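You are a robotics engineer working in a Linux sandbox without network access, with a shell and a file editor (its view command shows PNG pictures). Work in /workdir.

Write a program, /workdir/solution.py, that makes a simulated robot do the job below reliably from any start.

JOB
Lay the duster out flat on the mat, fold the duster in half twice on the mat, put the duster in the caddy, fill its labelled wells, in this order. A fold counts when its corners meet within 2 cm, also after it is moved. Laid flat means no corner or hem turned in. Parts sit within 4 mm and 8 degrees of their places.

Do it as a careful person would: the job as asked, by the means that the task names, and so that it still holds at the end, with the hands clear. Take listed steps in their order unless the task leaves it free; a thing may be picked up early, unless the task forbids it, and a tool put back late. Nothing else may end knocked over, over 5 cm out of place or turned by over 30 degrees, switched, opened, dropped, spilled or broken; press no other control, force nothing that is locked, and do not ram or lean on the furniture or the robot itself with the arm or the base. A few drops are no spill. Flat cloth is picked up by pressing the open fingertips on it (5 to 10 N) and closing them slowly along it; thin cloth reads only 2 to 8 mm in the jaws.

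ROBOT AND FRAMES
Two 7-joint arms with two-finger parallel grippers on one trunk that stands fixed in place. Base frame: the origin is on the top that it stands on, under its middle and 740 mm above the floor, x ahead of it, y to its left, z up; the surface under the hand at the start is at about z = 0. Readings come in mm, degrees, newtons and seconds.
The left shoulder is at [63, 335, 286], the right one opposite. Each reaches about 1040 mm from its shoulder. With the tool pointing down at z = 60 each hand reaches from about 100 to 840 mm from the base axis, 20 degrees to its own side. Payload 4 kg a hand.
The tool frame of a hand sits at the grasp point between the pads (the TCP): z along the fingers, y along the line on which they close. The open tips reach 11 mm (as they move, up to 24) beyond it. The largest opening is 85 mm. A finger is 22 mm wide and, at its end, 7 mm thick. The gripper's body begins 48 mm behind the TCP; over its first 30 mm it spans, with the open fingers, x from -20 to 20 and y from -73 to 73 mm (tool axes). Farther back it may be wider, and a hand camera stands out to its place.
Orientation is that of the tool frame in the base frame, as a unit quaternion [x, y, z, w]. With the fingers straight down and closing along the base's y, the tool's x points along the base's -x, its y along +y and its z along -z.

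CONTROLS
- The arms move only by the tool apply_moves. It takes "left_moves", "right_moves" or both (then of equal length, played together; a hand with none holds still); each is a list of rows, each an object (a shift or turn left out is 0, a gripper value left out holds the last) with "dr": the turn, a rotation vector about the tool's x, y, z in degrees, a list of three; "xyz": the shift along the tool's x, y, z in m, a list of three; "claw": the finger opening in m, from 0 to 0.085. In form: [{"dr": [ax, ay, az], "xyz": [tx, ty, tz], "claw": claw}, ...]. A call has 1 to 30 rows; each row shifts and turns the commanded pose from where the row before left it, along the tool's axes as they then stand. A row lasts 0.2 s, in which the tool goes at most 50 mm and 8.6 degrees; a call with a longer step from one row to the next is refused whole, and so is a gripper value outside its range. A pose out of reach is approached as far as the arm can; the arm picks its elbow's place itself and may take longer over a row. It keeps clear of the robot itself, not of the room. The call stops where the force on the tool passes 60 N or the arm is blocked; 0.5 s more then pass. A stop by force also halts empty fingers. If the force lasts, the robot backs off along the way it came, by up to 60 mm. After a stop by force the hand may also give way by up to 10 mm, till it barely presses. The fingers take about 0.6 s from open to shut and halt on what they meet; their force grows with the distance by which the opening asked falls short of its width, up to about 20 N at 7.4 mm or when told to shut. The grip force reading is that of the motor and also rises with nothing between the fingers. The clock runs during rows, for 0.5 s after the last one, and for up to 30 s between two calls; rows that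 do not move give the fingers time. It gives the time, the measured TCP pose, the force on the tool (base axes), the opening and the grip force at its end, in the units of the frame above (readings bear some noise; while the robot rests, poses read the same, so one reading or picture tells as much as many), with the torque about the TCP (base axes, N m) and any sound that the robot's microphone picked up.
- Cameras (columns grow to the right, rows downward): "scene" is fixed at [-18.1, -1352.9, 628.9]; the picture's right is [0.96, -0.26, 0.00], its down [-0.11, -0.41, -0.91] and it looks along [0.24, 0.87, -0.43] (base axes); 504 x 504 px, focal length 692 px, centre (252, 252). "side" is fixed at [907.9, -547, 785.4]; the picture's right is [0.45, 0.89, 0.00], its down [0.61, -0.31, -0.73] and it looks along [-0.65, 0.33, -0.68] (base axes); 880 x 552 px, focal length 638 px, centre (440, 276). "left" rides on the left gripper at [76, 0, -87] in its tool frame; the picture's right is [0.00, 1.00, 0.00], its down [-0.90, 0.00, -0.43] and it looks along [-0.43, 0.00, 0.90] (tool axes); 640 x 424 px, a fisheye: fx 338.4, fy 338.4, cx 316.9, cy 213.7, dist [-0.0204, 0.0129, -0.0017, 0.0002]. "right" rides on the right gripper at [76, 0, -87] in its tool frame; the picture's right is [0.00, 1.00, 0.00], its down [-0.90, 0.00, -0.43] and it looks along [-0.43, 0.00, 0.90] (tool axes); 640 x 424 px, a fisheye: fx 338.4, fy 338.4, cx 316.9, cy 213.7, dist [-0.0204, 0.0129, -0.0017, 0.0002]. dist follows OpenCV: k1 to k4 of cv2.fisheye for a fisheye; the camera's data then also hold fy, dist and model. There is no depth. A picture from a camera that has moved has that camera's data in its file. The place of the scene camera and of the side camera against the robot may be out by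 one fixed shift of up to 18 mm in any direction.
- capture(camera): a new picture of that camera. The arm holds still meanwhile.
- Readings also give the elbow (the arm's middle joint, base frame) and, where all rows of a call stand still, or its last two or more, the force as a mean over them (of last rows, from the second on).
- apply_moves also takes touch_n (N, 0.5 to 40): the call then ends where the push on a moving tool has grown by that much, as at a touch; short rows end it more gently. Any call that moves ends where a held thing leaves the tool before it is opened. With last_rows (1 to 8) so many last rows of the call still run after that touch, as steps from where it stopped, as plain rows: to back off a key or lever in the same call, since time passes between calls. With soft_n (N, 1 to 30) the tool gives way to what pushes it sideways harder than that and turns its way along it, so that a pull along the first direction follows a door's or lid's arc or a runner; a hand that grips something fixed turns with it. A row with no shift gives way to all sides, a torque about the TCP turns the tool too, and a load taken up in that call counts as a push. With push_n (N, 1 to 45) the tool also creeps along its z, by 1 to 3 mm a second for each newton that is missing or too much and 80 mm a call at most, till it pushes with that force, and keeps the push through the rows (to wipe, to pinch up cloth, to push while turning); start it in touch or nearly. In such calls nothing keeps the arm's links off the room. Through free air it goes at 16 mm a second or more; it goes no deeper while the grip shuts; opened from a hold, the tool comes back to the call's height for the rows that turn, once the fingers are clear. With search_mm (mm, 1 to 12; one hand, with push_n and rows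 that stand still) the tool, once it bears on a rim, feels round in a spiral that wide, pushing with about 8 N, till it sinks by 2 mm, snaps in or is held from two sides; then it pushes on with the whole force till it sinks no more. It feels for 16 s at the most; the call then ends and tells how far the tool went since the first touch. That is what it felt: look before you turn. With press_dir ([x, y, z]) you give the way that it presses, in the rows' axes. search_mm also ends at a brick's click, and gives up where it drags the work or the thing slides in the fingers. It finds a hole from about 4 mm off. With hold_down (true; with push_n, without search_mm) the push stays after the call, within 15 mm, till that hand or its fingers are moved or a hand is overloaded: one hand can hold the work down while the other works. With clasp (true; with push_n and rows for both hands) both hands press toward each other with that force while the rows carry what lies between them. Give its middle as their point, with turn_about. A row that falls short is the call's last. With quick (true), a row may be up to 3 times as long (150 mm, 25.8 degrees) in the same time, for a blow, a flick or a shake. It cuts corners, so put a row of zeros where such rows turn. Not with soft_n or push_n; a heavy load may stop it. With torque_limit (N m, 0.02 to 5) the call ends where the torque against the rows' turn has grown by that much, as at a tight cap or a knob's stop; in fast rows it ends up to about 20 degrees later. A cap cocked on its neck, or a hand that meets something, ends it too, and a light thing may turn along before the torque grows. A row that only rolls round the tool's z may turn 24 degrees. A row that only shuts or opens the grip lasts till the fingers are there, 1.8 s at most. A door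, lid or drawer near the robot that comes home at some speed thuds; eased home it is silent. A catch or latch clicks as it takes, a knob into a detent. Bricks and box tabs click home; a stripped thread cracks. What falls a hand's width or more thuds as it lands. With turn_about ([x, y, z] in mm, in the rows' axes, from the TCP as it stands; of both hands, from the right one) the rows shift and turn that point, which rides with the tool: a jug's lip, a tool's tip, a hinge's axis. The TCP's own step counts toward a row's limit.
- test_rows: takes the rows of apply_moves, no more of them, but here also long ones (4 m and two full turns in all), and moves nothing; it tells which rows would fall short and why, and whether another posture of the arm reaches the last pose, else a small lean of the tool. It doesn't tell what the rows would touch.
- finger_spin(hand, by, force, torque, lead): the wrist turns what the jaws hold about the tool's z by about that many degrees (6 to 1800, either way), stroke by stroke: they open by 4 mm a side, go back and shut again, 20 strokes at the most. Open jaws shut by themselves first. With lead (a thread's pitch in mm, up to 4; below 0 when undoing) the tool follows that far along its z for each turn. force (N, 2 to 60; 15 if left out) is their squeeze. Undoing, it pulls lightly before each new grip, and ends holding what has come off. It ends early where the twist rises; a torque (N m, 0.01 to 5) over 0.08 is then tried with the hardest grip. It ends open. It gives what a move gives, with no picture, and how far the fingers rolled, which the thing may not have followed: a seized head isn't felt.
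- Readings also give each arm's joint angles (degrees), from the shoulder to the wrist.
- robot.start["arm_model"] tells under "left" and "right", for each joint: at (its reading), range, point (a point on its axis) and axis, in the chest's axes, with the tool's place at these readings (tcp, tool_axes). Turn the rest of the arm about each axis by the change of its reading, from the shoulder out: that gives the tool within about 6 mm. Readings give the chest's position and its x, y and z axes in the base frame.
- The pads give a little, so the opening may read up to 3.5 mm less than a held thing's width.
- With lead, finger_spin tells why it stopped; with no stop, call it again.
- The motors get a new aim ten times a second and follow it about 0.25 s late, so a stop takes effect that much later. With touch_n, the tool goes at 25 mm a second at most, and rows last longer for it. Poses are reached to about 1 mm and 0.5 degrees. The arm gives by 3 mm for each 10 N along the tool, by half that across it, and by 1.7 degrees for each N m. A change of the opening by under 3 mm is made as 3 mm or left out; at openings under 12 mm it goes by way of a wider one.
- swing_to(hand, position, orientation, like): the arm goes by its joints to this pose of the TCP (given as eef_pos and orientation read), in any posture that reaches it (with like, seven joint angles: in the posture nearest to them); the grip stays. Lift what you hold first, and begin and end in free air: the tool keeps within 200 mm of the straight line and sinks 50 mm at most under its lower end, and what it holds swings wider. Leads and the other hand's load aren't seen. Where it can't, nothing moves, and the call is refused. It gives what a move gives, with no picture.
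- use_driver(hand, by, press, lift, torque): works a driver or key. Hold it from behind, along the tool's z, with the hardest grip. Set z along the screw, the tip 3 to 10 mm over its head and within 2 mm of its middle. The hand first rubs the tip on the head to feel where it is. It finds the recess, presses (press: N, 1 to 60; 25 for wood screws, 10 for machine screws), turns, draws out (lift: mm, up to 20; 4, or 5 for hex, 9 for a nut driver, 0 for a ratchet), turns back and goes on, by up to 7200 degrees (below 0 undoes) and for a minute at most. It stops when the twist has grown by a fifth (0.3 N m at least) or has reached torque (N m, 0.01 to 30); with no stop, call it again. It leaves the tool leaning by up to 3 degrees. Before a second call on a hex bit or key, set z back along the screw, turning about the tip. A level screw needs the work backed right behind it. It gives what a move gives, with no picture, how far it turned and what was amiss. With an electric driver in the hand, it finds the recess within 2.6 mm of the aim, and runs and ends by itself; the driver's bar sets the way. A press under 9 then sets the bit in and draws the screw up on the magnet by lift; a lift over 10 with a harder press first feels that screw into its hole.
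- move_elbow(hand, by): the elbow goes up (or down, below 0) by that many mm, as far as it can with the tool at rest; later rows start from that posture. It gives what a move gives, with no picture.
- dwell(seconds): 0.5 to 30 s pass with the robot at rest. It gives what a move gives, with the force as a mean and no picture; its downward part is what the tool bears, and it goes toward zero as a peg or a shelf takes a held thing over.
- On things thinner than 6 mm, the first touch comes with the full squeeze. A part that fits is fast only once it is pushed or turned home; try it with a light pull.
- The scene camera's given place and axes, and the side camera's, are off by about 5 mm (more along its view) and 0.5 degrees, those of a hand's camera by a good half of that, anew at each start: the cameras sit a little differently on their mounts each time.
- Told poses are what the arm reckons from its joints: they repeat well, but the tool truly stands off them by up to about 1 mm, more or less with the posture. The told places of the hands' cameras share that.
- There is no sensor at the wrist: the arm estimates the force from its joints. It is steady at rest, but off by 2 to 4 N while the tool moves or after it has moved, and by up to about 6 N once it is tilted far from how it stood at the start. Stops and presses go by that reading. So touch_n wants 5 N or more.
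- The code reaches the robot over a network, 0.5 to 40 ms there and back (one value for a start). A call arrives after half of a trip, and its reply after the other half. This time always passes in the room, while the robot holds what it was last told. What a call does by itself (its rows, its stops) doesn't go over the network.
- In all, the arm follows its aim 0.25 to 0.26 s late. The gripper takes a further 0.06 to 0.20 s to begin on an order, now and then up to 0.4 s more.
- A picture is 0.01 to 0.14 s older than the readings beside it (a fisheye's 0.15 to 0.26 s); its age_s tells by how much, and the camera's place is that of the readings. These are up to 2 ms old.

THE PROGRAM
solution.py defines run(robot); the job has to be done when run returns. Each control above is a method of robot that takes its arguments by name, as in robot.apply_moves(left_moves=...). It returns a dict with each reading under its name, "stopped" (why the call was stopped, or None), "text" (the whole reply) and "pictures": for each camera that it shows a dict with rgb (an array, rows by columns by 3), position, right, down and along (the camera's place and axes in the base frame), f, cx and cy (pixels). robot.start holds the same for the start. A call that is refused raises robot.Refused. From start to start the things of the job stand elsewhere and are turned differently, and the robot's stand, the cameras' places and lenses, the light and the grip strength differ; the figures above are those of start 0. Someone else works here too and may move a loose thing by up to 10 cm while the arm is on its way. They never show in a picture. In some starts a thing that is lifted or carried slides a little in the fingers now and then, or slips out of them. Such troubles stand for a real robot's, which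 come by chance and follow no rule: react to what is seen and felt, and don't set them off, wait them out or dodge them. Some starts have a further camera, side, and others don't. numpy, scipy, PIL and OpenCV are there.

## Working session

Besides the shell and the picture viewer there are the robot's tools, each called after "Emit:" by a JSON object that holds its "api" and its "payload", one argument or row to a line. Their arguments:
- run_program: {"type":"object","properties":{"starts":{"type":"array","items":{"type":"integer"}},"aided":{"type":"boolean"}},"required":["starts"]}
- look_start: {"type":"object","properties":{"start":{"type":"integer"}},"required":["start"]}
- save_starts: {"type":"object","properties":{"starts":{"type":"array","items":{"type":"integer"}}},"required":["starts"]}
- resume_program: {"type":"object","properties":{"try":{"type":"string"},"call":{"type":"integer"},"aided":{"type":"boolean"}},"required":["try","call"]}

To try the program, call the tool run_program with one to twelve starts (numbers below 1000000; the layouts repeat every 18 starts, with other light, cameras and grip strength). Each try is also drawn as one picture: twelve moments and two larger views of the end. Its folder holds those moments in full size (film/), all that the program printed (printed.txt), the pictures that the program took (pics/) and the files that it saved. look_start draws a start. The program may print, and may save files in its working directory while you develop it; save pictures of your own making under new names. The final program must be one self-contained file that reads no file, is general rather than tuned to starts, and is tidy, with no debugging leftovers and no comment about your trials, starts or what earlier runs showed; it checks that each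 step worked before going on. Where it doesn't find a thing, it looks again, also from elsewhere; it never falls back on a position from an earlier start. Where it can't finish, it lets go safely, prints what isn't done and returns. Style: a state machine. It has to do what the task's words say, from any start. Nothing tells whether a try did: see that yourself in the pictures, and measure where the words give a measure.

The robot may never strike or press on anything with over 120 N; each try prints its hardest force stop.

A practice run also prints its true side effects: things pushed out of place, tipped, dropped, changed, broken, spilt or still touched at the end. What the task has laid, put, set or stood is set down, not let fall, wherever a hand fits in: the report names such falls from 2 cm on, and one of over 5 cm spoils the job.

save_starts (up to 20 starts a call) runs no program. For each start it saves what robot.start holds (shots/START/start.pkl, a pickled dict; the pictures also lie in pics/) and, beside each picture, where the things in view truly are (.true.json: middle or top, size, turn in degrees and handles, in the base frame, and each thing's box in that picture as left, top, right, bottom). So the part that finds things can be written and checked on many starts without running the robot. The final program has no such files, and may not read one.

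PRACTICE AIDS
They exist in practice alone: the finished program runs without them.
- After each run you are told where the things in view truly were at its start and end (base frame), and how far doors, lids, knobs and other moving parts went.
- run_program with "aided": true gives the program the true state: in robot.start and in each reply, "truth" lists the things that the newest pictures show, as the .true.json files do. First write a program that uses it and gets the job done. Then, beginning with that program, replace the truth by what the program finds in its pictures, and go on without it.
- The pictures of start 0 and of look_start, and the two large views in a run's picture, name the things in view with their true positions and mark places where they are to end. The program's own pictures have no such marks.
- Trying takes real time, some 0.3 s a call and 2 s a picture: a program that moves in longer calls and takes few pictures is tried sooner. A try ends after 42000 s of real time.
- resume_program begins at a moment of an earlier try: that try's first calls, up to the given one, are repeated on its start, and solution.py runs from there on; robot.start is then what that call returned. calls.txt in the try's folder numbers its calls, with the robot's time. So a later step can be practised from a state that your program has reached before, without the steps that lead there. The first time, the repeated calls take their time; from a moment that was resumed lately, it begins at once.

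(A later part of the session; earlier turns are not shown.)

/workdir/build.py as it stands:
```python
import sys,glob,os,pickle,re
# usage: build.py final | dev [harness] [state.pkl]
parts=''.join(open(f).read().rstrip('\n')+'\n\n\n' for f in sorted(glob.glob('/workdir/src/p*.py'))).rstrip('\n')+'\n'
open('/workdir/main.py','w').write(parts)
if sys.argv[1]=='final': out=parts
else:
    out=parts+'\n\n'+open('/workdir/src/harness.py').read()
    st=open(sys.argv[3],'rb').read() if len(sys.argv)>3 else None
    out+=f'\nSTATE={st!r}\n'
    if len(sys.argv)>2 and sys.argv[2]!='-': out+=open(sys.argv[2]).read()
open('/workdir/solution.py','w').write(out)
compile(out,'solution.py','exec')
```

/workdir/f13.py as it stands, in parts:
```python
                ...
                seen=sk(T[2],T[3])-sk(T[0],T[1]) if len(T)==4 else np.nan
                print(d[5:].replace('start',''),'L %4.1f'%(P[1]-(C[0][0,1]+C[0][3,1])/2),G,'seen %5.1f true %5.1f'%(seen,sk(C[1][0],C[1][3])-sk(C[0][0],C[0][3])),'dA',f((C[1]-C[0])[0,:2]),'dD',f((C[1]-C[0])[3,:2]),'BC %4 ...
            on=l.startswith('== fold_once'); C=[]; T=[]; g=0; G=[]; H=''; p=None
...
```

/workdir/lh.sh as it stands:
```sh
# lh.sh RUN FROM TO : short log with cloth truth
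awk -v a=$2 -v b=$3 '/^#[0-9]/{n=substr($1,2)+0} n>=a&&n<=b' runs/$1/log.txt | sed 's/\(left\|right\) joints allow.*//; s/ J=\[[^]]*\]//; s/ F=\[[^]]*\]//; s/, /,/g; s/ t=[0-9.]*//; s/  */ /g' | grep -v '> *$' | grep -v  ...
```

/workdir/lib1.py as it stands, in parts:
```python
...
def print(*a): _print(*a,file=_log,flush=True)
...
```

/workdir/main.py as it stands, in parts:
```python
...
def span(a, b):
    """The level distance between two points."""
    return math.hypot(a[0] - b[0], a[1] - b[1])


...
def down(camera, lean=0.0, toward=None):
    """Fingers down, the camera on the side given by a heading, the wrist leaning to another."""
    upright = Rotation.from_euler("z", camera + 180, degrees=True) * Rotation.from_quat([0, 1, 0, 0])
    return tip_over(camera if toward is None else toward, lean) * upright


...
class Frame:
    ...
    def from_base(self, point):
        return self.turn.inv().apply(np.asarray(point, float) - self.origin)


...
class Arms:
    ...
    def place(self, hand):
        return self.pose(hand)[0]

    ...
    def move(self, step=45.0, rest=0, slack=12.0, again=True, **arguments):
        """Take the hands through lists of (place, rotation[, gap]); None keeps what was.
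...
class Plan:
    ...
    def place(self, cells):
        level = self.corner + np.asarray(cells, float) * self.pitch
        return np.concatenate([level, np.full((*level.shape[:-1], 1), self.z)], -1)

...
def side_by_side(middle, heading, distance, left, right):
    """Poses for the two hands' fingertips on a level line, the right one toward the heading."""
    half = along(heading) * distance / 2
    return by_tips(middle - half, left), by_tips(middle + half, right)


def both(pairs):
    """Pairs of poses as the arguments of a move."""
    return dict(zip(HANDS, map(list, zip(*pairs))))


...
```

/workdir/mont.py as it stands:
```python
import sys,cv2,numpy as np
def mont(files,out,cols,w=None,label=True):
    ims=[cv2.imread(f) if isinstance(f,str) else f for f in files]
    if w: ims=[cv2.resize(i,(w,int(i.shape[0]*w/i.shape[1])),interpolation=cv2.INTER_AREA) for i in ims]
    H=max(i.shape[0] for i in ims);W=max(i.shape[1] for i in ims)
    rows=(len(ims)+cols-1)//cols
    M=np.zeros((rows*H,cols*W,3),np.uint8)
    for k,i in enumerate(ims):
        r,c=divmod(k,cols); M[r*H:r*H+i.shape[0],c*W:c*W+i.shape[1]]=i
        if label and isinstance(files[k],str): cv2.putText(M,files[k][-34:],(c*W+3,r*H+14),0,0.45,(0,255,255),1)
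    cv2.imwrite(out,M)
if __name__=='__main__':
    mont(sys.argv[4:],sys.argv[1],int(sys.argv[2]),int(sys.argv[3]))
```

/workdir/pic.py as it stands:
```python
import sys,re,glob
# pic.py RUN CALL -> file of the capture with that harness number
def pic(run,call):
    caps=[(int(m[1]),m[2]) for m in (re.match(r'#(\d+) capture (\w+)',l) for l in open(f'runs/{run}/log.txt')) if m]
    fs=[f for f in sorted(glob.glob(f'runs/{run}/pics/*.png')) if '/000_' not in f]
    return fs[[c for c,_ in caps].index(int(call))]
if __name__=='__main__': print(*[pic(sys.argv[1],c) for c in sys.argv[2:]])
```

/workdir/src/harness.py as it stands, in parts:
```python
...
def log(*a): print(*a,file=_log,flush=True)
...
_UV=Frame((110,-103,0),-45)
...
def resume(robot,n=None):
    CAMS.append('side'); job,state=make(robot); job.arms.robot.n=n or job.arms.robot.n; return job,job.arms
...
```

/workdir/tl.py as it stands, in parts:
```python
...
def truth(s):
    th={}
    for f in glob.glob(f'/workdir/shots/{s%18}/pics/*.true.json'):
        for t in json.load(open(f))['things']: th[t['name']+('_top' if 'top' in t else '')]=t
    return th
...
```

```bash
cd /workdir; sed -i "s/print(d\[5:\].replace('start',''),'L %4.1f'/print('in %4.1f z %4.1f'%(P[0]-(C[0][0,0]+C[0][3,0])\/2,P[2]),d[5:].replace('start',''),'L %4.1f'/" f13.py; python f13.py 165 167 175 177 | sort -k2 -n | sed 's/seen.*true//; s/dA.*hang//' | grep -v '^in -'; grep -il 'mesh\|cell\|vertex' *.md notes* *.txt 2>/dev/null
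```

```text
in 25.8 z 27.8 165_75 L -1.9 [2.0]    3.0  [-14,-5,5] -> [-12,0][-13,-9]
in 26.0 z 27.5 175_100 L -2.9 [3.5]   -7.5  [-7,-4,1] -> [-8,-4][-8,-8]
in 27.5 z 27.7 175_106 L -2.7 [2.3]   -6.0  [-9,-17,1] -> [-7,-6][-7,-7]
in 27.6 z 27.7 167_89 L  0.8 [2.3]    0.5  [-10,-15,-3] -> [-9,-7][-9,-3]
in 28.0 z 27.4 175_96 L  1.6 [2.9]   -3.0  [-13,-19,-2] -> [-22,-23][-5,-8]
in 28.3 z 27.8 175_103 L  2.2 [2.3]   -2.0  [-9,-19,-6] -> [-24,-20][-8,-9]
in 28.7 z 27.8 165_79 L -2.6 [2.0]   -3.0  [-14,-26,-1] -> [-22,-27][-8,-8]
in 28.8 z 27.7 175_98 L  0.4 [2.0]    0.5  [-11,-6,0] -> [-5,-8][-6,-9]
in 29.0 z 27.5 177_116 L  0.5 [2.4]    1.0  [-17,-5,1] -> [-12,-9][-11,-12]
in 29.0 z 27.8 167_80 L -2.5 [2.3]   -1.5  [-9,-13,0] -> [-8,-6][-9,-5]
in 29.3 z 27.6 175_101 L  0.4 [2.0]    3.0  [-8,-3,-4] -> [-8,-10][-6,-11]
in 29.3 z 28.0 177_115 L  1.9 [2.4]    0.0  [-16,-8,-1] -> [-10,-11][-8,-10]
in 29.5 z 27.6 167_75 L -2.5 [2.3]   -2.5  [-10,-7,-3] -> [-10,-9][-6,-9]
in 29.6 z 27.9 165_75 L -3.8 [1.7, 2.3]   20.0   -> abort
in 29.7 z 27.6 165_83 L -0.1 [2.4]    0.0  [-8,-9,-2] -> [-4,-8][-8,-8]
in 29.7 z 27.7 165_76 L -3.4 [3.0]    4.0  [-13,-9,5] -> [-10,-5][-10,-8]
in 30.0 z 27.7 165_84 L -3.3 [2.1]    3.0  [-9,-21,9] -> [-6,-12][-7,-14]
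in 30.1 z 27.4 177_118 L -1.3 [2.2]    0.5  [-8,-4,-3] -> [-7,-11][-5,-4]
in 30.1 z 27.5 177_107 L  0.0 [2.3]   -0.5  [-11,-6,-3] -> [-7,-9][-9,-10]
in 30.1 z 27.8 165_82 L -3.2 [2.5]   -3.0  [-11,-11,2] -> [-8,-4][-9,-7]
in 30.1 z 28.0 177_110 L  3.4 [2.8]    6.0   -> abort
in 30.2 z 27.3 177_111 L -1.2 [1.9]   -5.0  [-8,-19,-3] -> [-7,-11][-5,-7]
in 30.2 z 27.6 165_87 L -2.6 [2.4]   -1.0  [-12,-9,-1] -> [-8,-7][-8,-8]
in 30.2 z 27.7 175_104 L  0.4 [2.4]   -1.0  [-15,-8,-2] -> [-8,-11][-6,-10]
in 30.3 z 27.4 175_102 L -2.0 [2.5]   -2.0  [-10,-10,-2] -> [-7,-9][-7,-8]
in 30.3 z 27.6 177_109 L  1.8 [4.5]    0.0  [-10,-2,-2] -> [-9,-9][-11,-9]
in 30.3 z 27.7 177_117 L  0.3 [2.4]    0.0  [-11,-9,-2] -> [-9,-9][-7,-9]
in 30.5 z 27.7 177_108 L  0.5 [3.2]   -3.5  [-12,-6,1] -> [-11,-7][-7,-5]
in 30.6 z 27.4 167_88 L -3.2 [2.4]   -4.5  [-15,-15,-3] -> [-12,-18][-10,-5]
in 30.7 z 28.0 177_113 L  0.0 [1.9]    1.0  [-16,-14,-1] -> [-10,-10][-6,-9]
in 30.8 z 27.5 165_78 L -2.1 [4.4]   -1.0  [-13,-11,-1] -> [-10,-9][-7,-12]
in 30.8 z 27.5 177_114 L -2.5 [1.9]   -1.0  [-17,-21,1] -> [-9,-10][-6,-10]
in 30.8 z 27.6 167_91 L -2.2 [2.3]   -3.5  [-7,-6,-3] -> [-8,-9][-7,-10]
in 30.8 z 27.9 177_115 L  0.2 [2.4]    4.5   -> abort
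in 30.9 z 27.4 165_85 L -2.1 [2.3]   -1.0  [-10,-8,-3] -> [-8,-7][-7,-9]
in 30.9 z 27.9 177_110 L  4.3 [5.2]    3.5   -> abort
in 31.1 z 27.5 167_94 L -2.9 [2.2]   -5.0  [-10,-10,-3] -> [-8,-8][-8,-11]
in 31.1 z 27.6 167_92 L -1.4 [2.4]    0.5  [-11,-7,-1] -> [-8,-8][-7,-8]
in 31.2 z 27.5 165_80 L  0.9 [2.3]   -1.5  [-24,-6,-1] -> [-28,-8][-7,-9]
in 31.2 z 27.6 177_110 L  0.6 [2.4]    5.0   -> abort
in 31.2 z 27.7 175_99 L -1.6 [2.5]    0.0  [-12,-6,0] -> [-10,-9][-9,-7]
in 31.2 z 28.1 177_110 L  3.3 [2.4]    3.0  [-27,-16,-2] -> [-14,-39][-4,-12]
in 31.3 z 27.6 175_95 L -0.3 [1.9]   -1.0  [-8,-9,-4] -> [-7,-9][-8,-8]
in 31.3 z 28.1 165_86 L -1.9 [2.5]   -1.5  [-11,-10,3] -> [-7,-9][-9,-9]
in 31.4 z 27.8 165_81 L -2.0 [2.0]   -5.5  [-10,-6,-2] -> [-7,-10][-8,-10]
in 31.4 z 28.1 167_93 L -3.9 [2.7]   -0.5  [-11,-12,8] -> [-12,4][-13,-5]
in 31.5 z 27.7 175_105 L  0.2 [2.4]   -2.5  [-9,-12,-2] -> [-7,-9][-6,-8]
in 31.5 z 27.9 167_79 L -3.9 [2.0]    5.5  [-19,6,32] -> [-20,26][-21,-7]
in 31.6 z 27.3 167_90 L -4.9 [1.5, 2.2]   21.5   -> abort
in 31.6 z 27.4 175_97 L  1.9 [1.9]    1.5  [-7,-11,-2] -> [-6,-10][-7,-9]
in 32.1 z 27.6 175_105 L  1.3 [2.4]    5.0   -> abort
in 32.2 z 27.4 167_90 L -2.6 [3.7]    3.5  [-22,7,24] -> [-20,-6][-11,-10]
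in 32.2 z 27.5 167_90 L -3.1 [1.9]    8.5   -> abort
in 32.2 z 28.1 177_112 L  0.0 [2.3]   -0.5  [-8,-5,-3] -> [-7,-8][-5,-11]
in 32.9 z 27.9 167_72 L -1.2 [2.0]    1.5  [-10,-8,-3] -> [-7,-10][-7,-7]
```

```bash
cd /workdir; cat > f14.py <<'EOF'
import sys,re,glob,numpy as np,os
f=lambda v: '%-13s'%str(np.round(v).astype(int).tolist()).replace(' ','')
for d in sorted(sum((glob.glob(f'runs/{a}_*') for a in sys.argv[1:]),[])):
    on=False
    for l in open(d+'/log.txt'):
        if l.startswith('=='):
            if on and H and 'align' in l:
                print('%-8s'%d[5:].replace('start',''),G['l'],G['r'],H,'->',f((c[0]-c[3])[:2])+f((c[1]-c[2])[:2])); break
            on=l.startswith('== fold_once'); H=''; P={}; G={}
        m=re.search(r'own (\[\[.*\]\]) D',l)
        if m:
            c=np.array(eval(m[1]))
            if on and 'l' in P and P['l'][2]>200 and g<10 and not H: H=' '.join(n+f(c[i]-P[h]+[0,0,185]) for n,i,h in (('A',0,'l'),('D',3,'l'),('B',1,'r'),('C',2,'r')))+' F%4.1f'%((F['l'][0]-F['r'][0])/2)
        if not on: continue
        m=re.search(r' ([lr]) \[(.*?)\] F=\[(.*?)\].*gap=(\S+)',l)
        if m:
            P[m[1]]=np.array(list(map(float,m[2].split()))); g=float(m[4]); F=dict(globals().get('F',{}),**{m[1]:list(map(float,m[3].split()))})
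            if g<10 and not H: G[m[1]]=g
EOF
python f14.py 167 175 177
```

```text
167_72   2.0 2.5 A[-39,-8,-2]   D[-29,0,1]     B[25,-6,-2]    C[31,3,-2]     F 0.9 -> [-7,-10]     [-7,-7]      
167_75   2.3 2.0 A[-38,-1,-1]   D[-28,6,2]     B[22,-8,-3]    C[34,2,-2]     F-0.6 -> [-10,-9]     [-6,-9]      
167_79   2.0 2.5 A[-48,22,31]   D[-29,16,-1]   B[12,-9,-4]    C[32,2,-4]     F-0.2 -> [-20,26]     [-21,-7]     
167_80   2.3 2.3 A[-34,-12,1]   D[-25,1,1]     B[25,-8,-4]    C[33,3,-4]     F-1.7 -> [-8,-6]      [-9,-5]      
167_88   2.4 2.4 A[-38,5,0]     D[-23,20,3]    B[24,-13,-3]   C[34,6,-3]     F 1.7 -> [-12,-18]    [-10,-5]     
167_89   2.3 2.0 A[-34,-4,-1]   D[-24,11,2]    B[26,-9,-2]    C[34,2,-3]     F 0.2 -> [-9,-7]      [-9,-3]      
167_90   1.9 1.9 A[-49,26,29]   D[-27,19,5]    B[11,-7,-4]    C[22,5,-2]     F-0.5 -> [-20,-6]     [-11,-10]    
167_91   2.3 2.1 A[-37,-2,-1]   D[-30,4,2]     B[22,-7,-3]    C[30,10,-2]    F 0.8 -> [-8,-9]      [-7,-10]     
167_92   2.4 2.1 A[-36,-7,-1]   D[-25,0,0]     B[26,-9,-3]    C[32,-3,-3]    F 0.9 -> [-8,-8]      [-7,-8]      
167_93   2.7 2.4 A[-42,-13,8]   D[-31,-1,0]    B[22,-2,-3]    C[34,3,-3]     F 1.4 -> [-12,4]      [-13,-5]     
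167_94   2.2 1.9 A[-36,-4,-1]   D[-26,6,2]     B[24,-5,-4]    C[29,8,-3]     F 0.8 -> [-8,-8]      [-8,-11]     
175_100  2.3 2.0 A[-31,-3,-1]   D[-24,1,-2]    B[30,-9,-2]    C[40,4,-2]     F 0.5 -> [-8,-4]      [-8,-8]      
175_101  2.0 2.0 A[-36,8,-1]    D[-28,10,3]    B[23,-12,0]    C[31,9,-3]     F 0.9 -> [-8,-10]     [-6,-11]     
175_102  2.5 1.9 A[-36,-14,-1]  D[-26,-4,1]    B[26,-8,-3]    C[31,7,-4]     F-1.0 -> [-7,-9]      [-7,-8]      
175_103  2.3 1.9 A[-35,0,-1]    D[-26,19,5]    B[20,-8,-3]    C[31,7,-2]     F 0.1 -> [-24,-20]    [-8,-9]      
175_104  2.4 2.1 A[-38,3,-1]    D[-23,11,1]    B[24,-10,-2]   C[32,2,-2]     F 0.1 -> [-8,-11]     [-6,-10]     
175_105  2.4 1.9 A[-36,-16,0]   D[-28,-4,2]    B[23,-9,-3]    C[30,-2,-3]    F-0.6 -> [-7,-9]      [-6,-8]      
175_106  2.3 2.0 A[-31,-18,0]   D[-22,-1,0]    B[25,-13,-2]   C[33,-1,-2]    F-0.4 -> [-7,-6]      [-7,-7]      
175_95   1.9 1.9 A[-36,-8,-1]   D[-28,1,3]     B[23,-13,-3]   C[33,2,-3]     F 0.1 -> [-7,-9]      [-8,-8]      
175_96   2.6 1.9 A[-37,1,0]     D[-24,20,2]    B[26,-6,-4]    C[34,1,-3]     F 0.3 -> [-22,-23]    [-5,-8]      
175_97   1.9 1.9 A[-37,-2,0]    D[-30,9,2]     B[21,-11,-3]   C[30,4,-3]     F 0.0 -> [-6,-10]     [-7,-9]      
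175_98   2.0 2.0 A[-33,-7,0]    D[-22,-1,0]    B[30,-6,-3]    C[35,4,-2]     F-1.4 -> [-5,-8]      [-6,-9]      
175_99   2.5 2.5 A[-40,0,0]     D[-28,6,0]     B[23,-7,-1]    C[32,6,-2]     F-0.5 -> [-10,-9]     [-9,-7]      
177_107  2.3 2.0 A[-36,0,-1]    D[-25,6,2]     B[27,-6,-3]    C[36,0,-1]     F 0.1 -> [-7,-9]      [-9,-10]     
177_108  2.9 2.5 A[-37,4,0]     D[-25,10,0]    B[26,-8,-3]    C[33,-3,-3]    F 0.1 -> [-11,-7]     [-7,-5]      
177_109  2.6 1.9 A[-37,12,1]    D[-27,14,3]    B[23,-7,-3]    C[33,6,-2]     F-1.6 -> [-9,-9]      [-11,-9]     
177_110  2.4 2.1 A[-33,-6,-4]   D[-6,10,-2]    B[25,-12,-1]   C[27,-3,-2]    F-0.5 -> [-14,-39]    [-4,-12]     
177_111  1.9 1.9 A[-40,-22,0]   D[-32,-3,3]    B[25,-13,-2]   C[32,-4,-4]    F 0.5 -> [-7,-11]     [-5,-7]      
177_112  2.3 2.1 A[-37,2,-2]    D[-29,8,0]     B[24,-12,-2]   C[32,1,-1]     F 0.6 -> [-7,-8]      [-5,-11]     
177_113  1.9 1.9 A[-38,-22,-1]  D[-22,-8,0]    B[23,-21,-1]   C[29,3,-4]     F-1.6 -> [-10,-10]    [-6,-9]      
177_114  1.9 1.9 A[-37,-16,-1]  D[-20,5,-2]    B[25,-14,-2]   C[28,-14,-1]   F 0.8 -> [-9,-10]     [-6,-10]     
177_115  2.4 2.1 A[-36,-6,-1]   D[-20,2,0]     B[25,-9,-4]    C[32,2,-4]     F-0.2 -> [-10,-11]    [-8,-10]     
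177_116  2.4 2.0 A[-38,6,0]     D[-21,11,-1]   B[25,-10,-4]   C[32,-3,-2]    F 0.6 -> [-12,-9]     [-11,-12]    
177_117  2.4 2.0 A[-36,-8,0]    D[-25,1,2]     B[23,-11,-4]   C[34,-2,-3]    F-0.8 -> [-9,-9]      [-7,-9]      
177_118  1.9 2.2 A[-36,6,-1]    D[-28,10,2]    B[24,-11,1]    C[30,4,-3]     F 0.0 -> [-7,-11]     [-5,-4]      
```

```bash
cd /workdir; grep -n '== ' runs/177_start110/log.txt | sed -n '7,22p' | cut -c1-50; n=$(grep '== fold_once' runs/177_start110/log.txt | tail -1| cut -d' ' -f5); sh lh.sh 177_start110 $n $((n+16)) 100 | grep -v ' ap r'; python mont.py a.png 3 560 $(python pic.py 177_start110 87 $n $((n+16)))
```

```text
200:== smooth after call 77 rt=265 cpu=8
235:== fold_once after call 87 rt=303 cpu=8
271:== recover after call 97 rt=350 cpu=8
308:== smooth after call 110 rt=379 cpu=11
342:== fold_once after call 120 rt=429 cpu=11
378:== recover after call 130 rt=496 cpu=11
416:== smooth after call 143 rt=525 cpu=14
451:== fold_once after call 153 rt=576 cpu=14
487:== recover after call 163 rt=673 cpu=14
524:== smooth after call 176 rt=705 cpu=17
558:== fold_once after call 186 rt=756 cpu=17
615:== align after call 204 rt=854 cpu=17
616:== fold_twice after call 204 rt=854 cpu=17
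688:== put_in after call 227 rt=1018 cpu=18
717:== fill after call 239 rt=1098 cpu=18
724:== end rt=1099
#186 capture right own [[-97,-135,3],[261,-132,2],[263,222,1],[-96,222,5]] D 507/507 open 1.0 top 9.
 cloth [[-95,-133],[260,-131],[262,221],[-93,221]] sides [355.4 352.3 355. 354. ] area 0.958 blunt [
== fold_once after call 186 rt=756 cpu=17
#187 ap l [-51.8 108. 190. ] gap=36.4 
#188 ap l [-66.7 48.2 83. ] gap=36.4 
#189 capture left own [[-97,-135,3],[261,-132,2],[263,222,1],[-96,222,5]] D 507/507 open 1.0 top 9.0
 cloth_tip [ -90.6 -141.8 4. ]
 cloth_tip [-96.2 217.7 4. ]
#190 ap l [-66.5 48.4 83.3] gap=36.4 
#191 ap l [-66.5 47.9 29.3] gap=36.4 
#192 ap l [-65.3 46.8 28.1] gap=2.4 
 own [[-100,-116,4],[261,-114,2],[264,204,1],[-95,204,5]] D 485/485 open 0.91 top 19.0
#193 ap l [-66.2 48.4 28.8] gap=2.4 
 own [[-102,-115,3],[260,-115,2],[264,204,1],[-95,204,4]] D 485/485 open 0.91 top 20.0
#194 ap l [-47.7 47.5 84.1] gap=2.4 
 own [[-85,-91,3],[274,-93,3],[278,182,1],[-80,180,5]] D 454/454 open 0.78 top 74.0
#195 capture left own [[-85,-91,3],[274,-93,3],[278,182,1],[-80,180,5]] D 454/454 open 0.78 top 74.0
 cloth_tip [-78.7 -96.6 4. ]
 cloth_tip [-79.4 176.1 4. ]
#196 ap l [-44.7 48.4 218.5] gap=2.4 
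 own [[-78,42,29],[279,33,33],[281,42,32],[-51,58,31]] D 359/359 open 0.1 top 208.0
#197 ap l [-48.3 -22.7 218.4] gap=2.4 
 own [[-83,-33,30],[274,-33,33],[276,-30,33],[-55,-13,31]] D 359/359 open 0.1 top 209.0
#198 ap l [-64. 209.7 38. ] gap=2.4 
 own [[-102,48,3],[259,45,2],[263,57,2],[-88,87,3]] D 365/365 open 0.48 top 29.0
#199 ap l [-64. 209.7 38. ] gap=36.4 
 own [[-102,48,3],[259,45,2],[263,57,2],[-88,87,3]] D 365/365 open 0.51 top 19.0
#200 ap l [-63.4 209.5 127.5] gap=36.4 
#201 ap l [-67.5 272.2 300.3] gap=85.0 
#202 capture right own [[-102,48,3],[259,45,2],[263,57,2],[-88,87,3]] D 365/365 open 0.51 top 19.0
```

View /workdir/a.png

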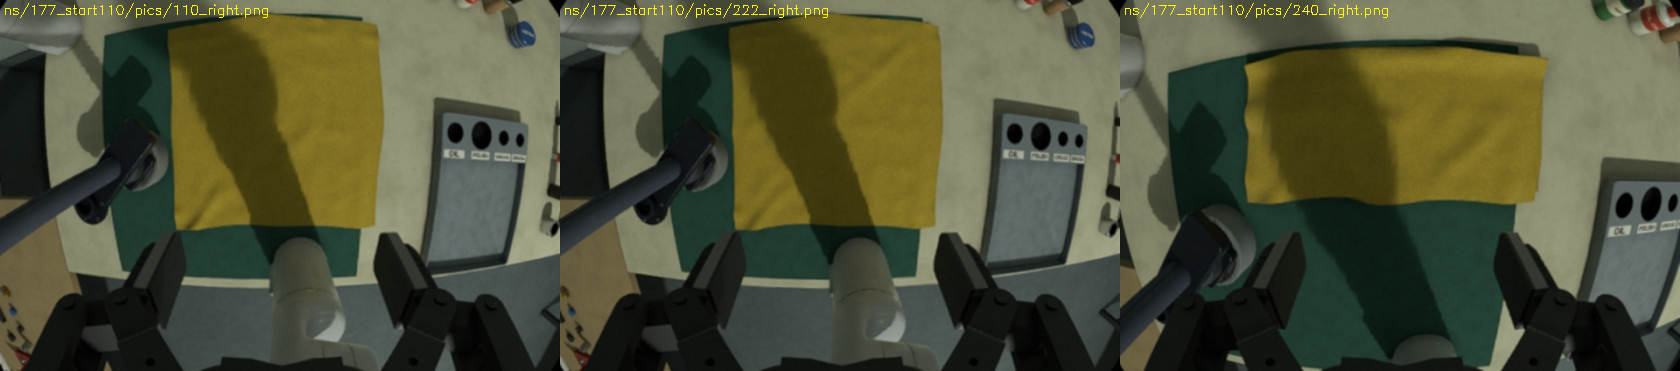

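```bash
cd /workdir; cat > x8.py <<'EOF'
V={
'cur':[(96,30,150,0),(92,62,120,0),(88,120,65,0),(85,172,20,0),(84,208,12,0)],
'lean':[(96,30,150,20),(92,62,120,30),(88,120,65,30),(85,172,20,30),(84,208,12,20)],
'graze':[(102,-23,166,0),(98,40,152,0),(94,80,135,0),(88,140,80,0),(85,185,25,0),(84,208,12,0)],
'steep':[(102,-23,166,0),(98,10,125,0),(94,60,70,0),(88,115,20,0),(84,208,12,0)],
'back':[(102,20,195,0),(102,20,166,0),(102,-23,135,0),(102,-23,158,0),(96,30,148,0),(92,62,120,0),(88,120,65,0),(85,172,20,0),(84,208,12,0)],
'diag':[(92,-23,166,0),(92,10,125,0),(88,60,70,0),(70,115,20,0),(100,208,12,0)],
}
@guarded
def run(robot):
    job,arms=resume(robot,197)
    d0=span(arms.place('left'),arms.place('right'))
    def line(*places): return both(side_by_side(p[:3],0,d0,down(0,p[3],90),down(0,p[3],90)) for p in np.array(places,float))
    def tr():
        c=_UV.from_base(np.array(arms.robot.truth['duster']['own_corners'])); return np.round([c[0],c[0]-c[3],c[1]-c[2]]).astype(int).tolist()
    for k,w in V.items():
        h=tr(); arms.move(step=20,**line(*w)); print(k,h[1],tr())
        arms.move(step=30,**line((92,120,150,0),(102,60,195,0))); arms.move(step=10.5,rest=3,**line((102,-23,195,0)))
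EOF
python build.py dev x8.py runs/177_start110/state_186_fold_once.pkl
```

```text
(no output)
```

Emit:
{"api": "resume_program", "payload": {
  "try": "177_start110",
  "call": 197,
  "aided": true
}}

```text
start 110: the program ran to its end; ended at 403 s after 5 calls; force stops 0; side effects: duster is still touched; picture: runs/178_start110/film.png
truly, at the start (base frame, mm): duster middle [370.0, -532.0, 17.0], its own corners [[224.0, -544.0, 12.0], [368.0, -685.0, 5.0], [484.0, -574.0, 5.0], [354.0, -387.0, 5.0]], 35% lying open; mat top [110.0, -103.0, 2.0], turned 45.0 degrees; caddy top [368.0, -531.0, 4.0], turned 44.0 degrees; caddy middle [396.0, -504.0, 13.0], turned -46.0 degrees; tool oil dropper middle [241.0, -413.0, 54.0], turned 10.0 degrees; polish tin middle [388.0, -252.0, 23.0], turned 132.0 degrees; grease stick middle [215.0, -357.0, 40.0], turned 127.0 degrees; round brush middle [288.0, -325.0, 53.0], turned -67.0 degrees; spark plug socket middle [641.0, -623.0, 32.0], turned -66.0 degrees; deep twenty-four socket middle [585.0, -682.0, 33.0], turned -57.0 degrees; short thirty-two socket middle [524.0, -744.0, 19.0], turned 151.0 degrees; drive adaptor middle [705.0, -565.0, 20.0], turned -58.0 degrees
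truly, at the end (base frame, mm): duster middle [197.0, -152.0, 73.0], its own corners [[35.0, -51.0, 3.0], [295.0, -300.0, 2.0], [311.0, -290.0, 2.0], [77.0, -23.0, 3.0]], 17% lying open; mat top [110.0, -103.0, 2.0], turned 45.0 degrees; caddy top [368.0, -531.0, 4.0], turned 44.0 degrees; caddy middle [396.0, -504.0, 13.0], turned -46.0 degrees; tool oil dropper middle [646.0, -201.0, 54.0], turned 161.0 degrees; polish tin middle [714.0, -338.0, 23.0], turned 132.0 degrees; grease stick middle [595.0, -149.0, 40.0], turned -113.0 degrees; round brush middle [696.0, -252.0, 53.0], turned -67.0 degrees
cur [-28, -21, -1] [[-102, 48, 3], [-14, -40, 0], [-4, -11, 0]]
```

```bash
cd /workdir && cat x8.py && tail -20 runs/178_start110/log.txt; wc -l src/*.py
```

```text
V={
'cur':[(96,30,150,0),(92,62,120,0),(88,120,65,0),(85,172,20,0),(84,208,12,0)],
'lean':[(96,30,150,20),(92,62,120,30),(88,120,65,30),(85,172,20,30),(84,208,12,20)],
'graze':[(102,-23,166,0),(98,40,152,0),(94,80,135,0),(88,140,80,0),(85,185,25,0),(84,208,12,0)],
'steep':[(102,-23,166,0),(98,10,125,0),(94,60,70,0),(88,115,20,0),(84,208,12,0)],
'back':[(102,20,195,0),(102,20,166,0),(102,-23,135,0),(102,-23,158,0),(96,30,148,0),(92,62,120,0),(88,120,65,0),(85,172,20,0),(84,208,12,0)],
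'diag':[(92,-23,166,0),(92,10,125,0),(88,60,70,0),(70,115,20,0),(100,208,12,0)],
}
@guarded
def run(robot):
    job,arms=resume(robot,197)
    d0=span(arms.place('left'),arms.place('right'))
    def line(*places): return both(side_by_side(p[:3],0,d0,down(0,p[3],90),down(0,p[3],90)) for p in np.array(places,float))
    def tr():
        c=_UV.from_base(np.array(arms.robot.truth['duster']['own_corners'])); return np.round([c[0],c[0]-c[3],c[1]-c[2]]).astype(int).tolist()
    for k,w in V.items():
        h=tr(); arms.move(step=20,**line(*w)); print(k,h[1],tr())
        arms.move(step=30,**line((92,120,150,0),(102,60,195,0))); arms.move(step=10.5,rest=3,**line((102,-23,195,0)))
      own [[-83, -38, 31], [274, -35, 33], [279, -30, 33], [-69, 8, 38]] D 362/362 open 0.09 top 209.0
#201 t=402.4 ap l [-58.   74.1 141.8] F=[ 0.8  0.3 -0.4] gap=2.1 J=[ 15  28 -50 131 -18  24   2] stopped in row 9 (left hand): the arm was blocked (upper arm on something outside); the commanded pose is now the measured one
#201 t=402.4 ap r [241.3  72.5 140.6] F=[-2.3  0.7  0.4] gap=2.1 J=[ 15  35 -20 104  16  74 -90] stopped in row 9 (left hand): the arm was blocked (upper arm on something outside); the commanded pose is now the measured one
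     > left joints allow a turn about the tool's z of: [270.0, -210.0] right joints allow a turn about the tool's z of: [150.0, -320.0] the left upper arm leant on something, up to 77 N hardest press of base, trunk or arm so far: 67 N stops so far: 1 stopped in row 9 (left hand): the arm was blocked (upper arm on something outside); the commanded pose is now the measured one
      own [[-91, -18, 3], [267, -6, 2], [272, 12, 2], [-83, 32, 3]] D 365/365 open 0.25 top 133.0
#202 t=403.4 ap l [-53.5  39.2 173.1] F=[ 0.4 -1.1 -0.3] gap=2.1 J=[ 37  18 -39 122 -11  34 -19] 
#202 t=403.4 ap r [243.5  35.8 173.2] F=[-1.4 -0.4 -0.9] gap=2.1 J=[  8  20 -22 115  13  66 -84] 
     > left joints allow a turn about the tool's z of: [280.0, -180.0] right joints allow a turn about the tool's z of: [100.0, -330.0] hardest press of base, trunk or arm so far: 67 N stops so far: 1
      own [[-90, -16, 3], [270, -8, 2], [274, 10, 2], [-80, 33, 3]] D 365/365 open 0.17 top 163.0
Traceback (most recent call last):
  File "solution.py", line 2042, in run
    try: f(robot)
         ~^^^^^^^
  File "solution.py", line 2063, in run
    h=tr(); arms.move(step=20,**line(*w)); print(k,h[1],tr())
            ~~~~~~~~~^^^^^^^^^^^^^^^^^^^^
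  File "solution.py", line 243, in move
    raise Trouble(f"a move was stopped: {stopped}")
<run_path>.Trouble: a move was stopped: stopped in row 9 (left hand): the arm was blocked (upper arm on something outside); the commanded pose is now the measured one

   109 src/harness.py
   360 src/p1_core.py
   288 src/p2_view.py
   223 src/p3_items.py
   125 src/p4_cloth.py
   393 src/p5_job.py
   534 src/p6_states.py
  2032 total
```

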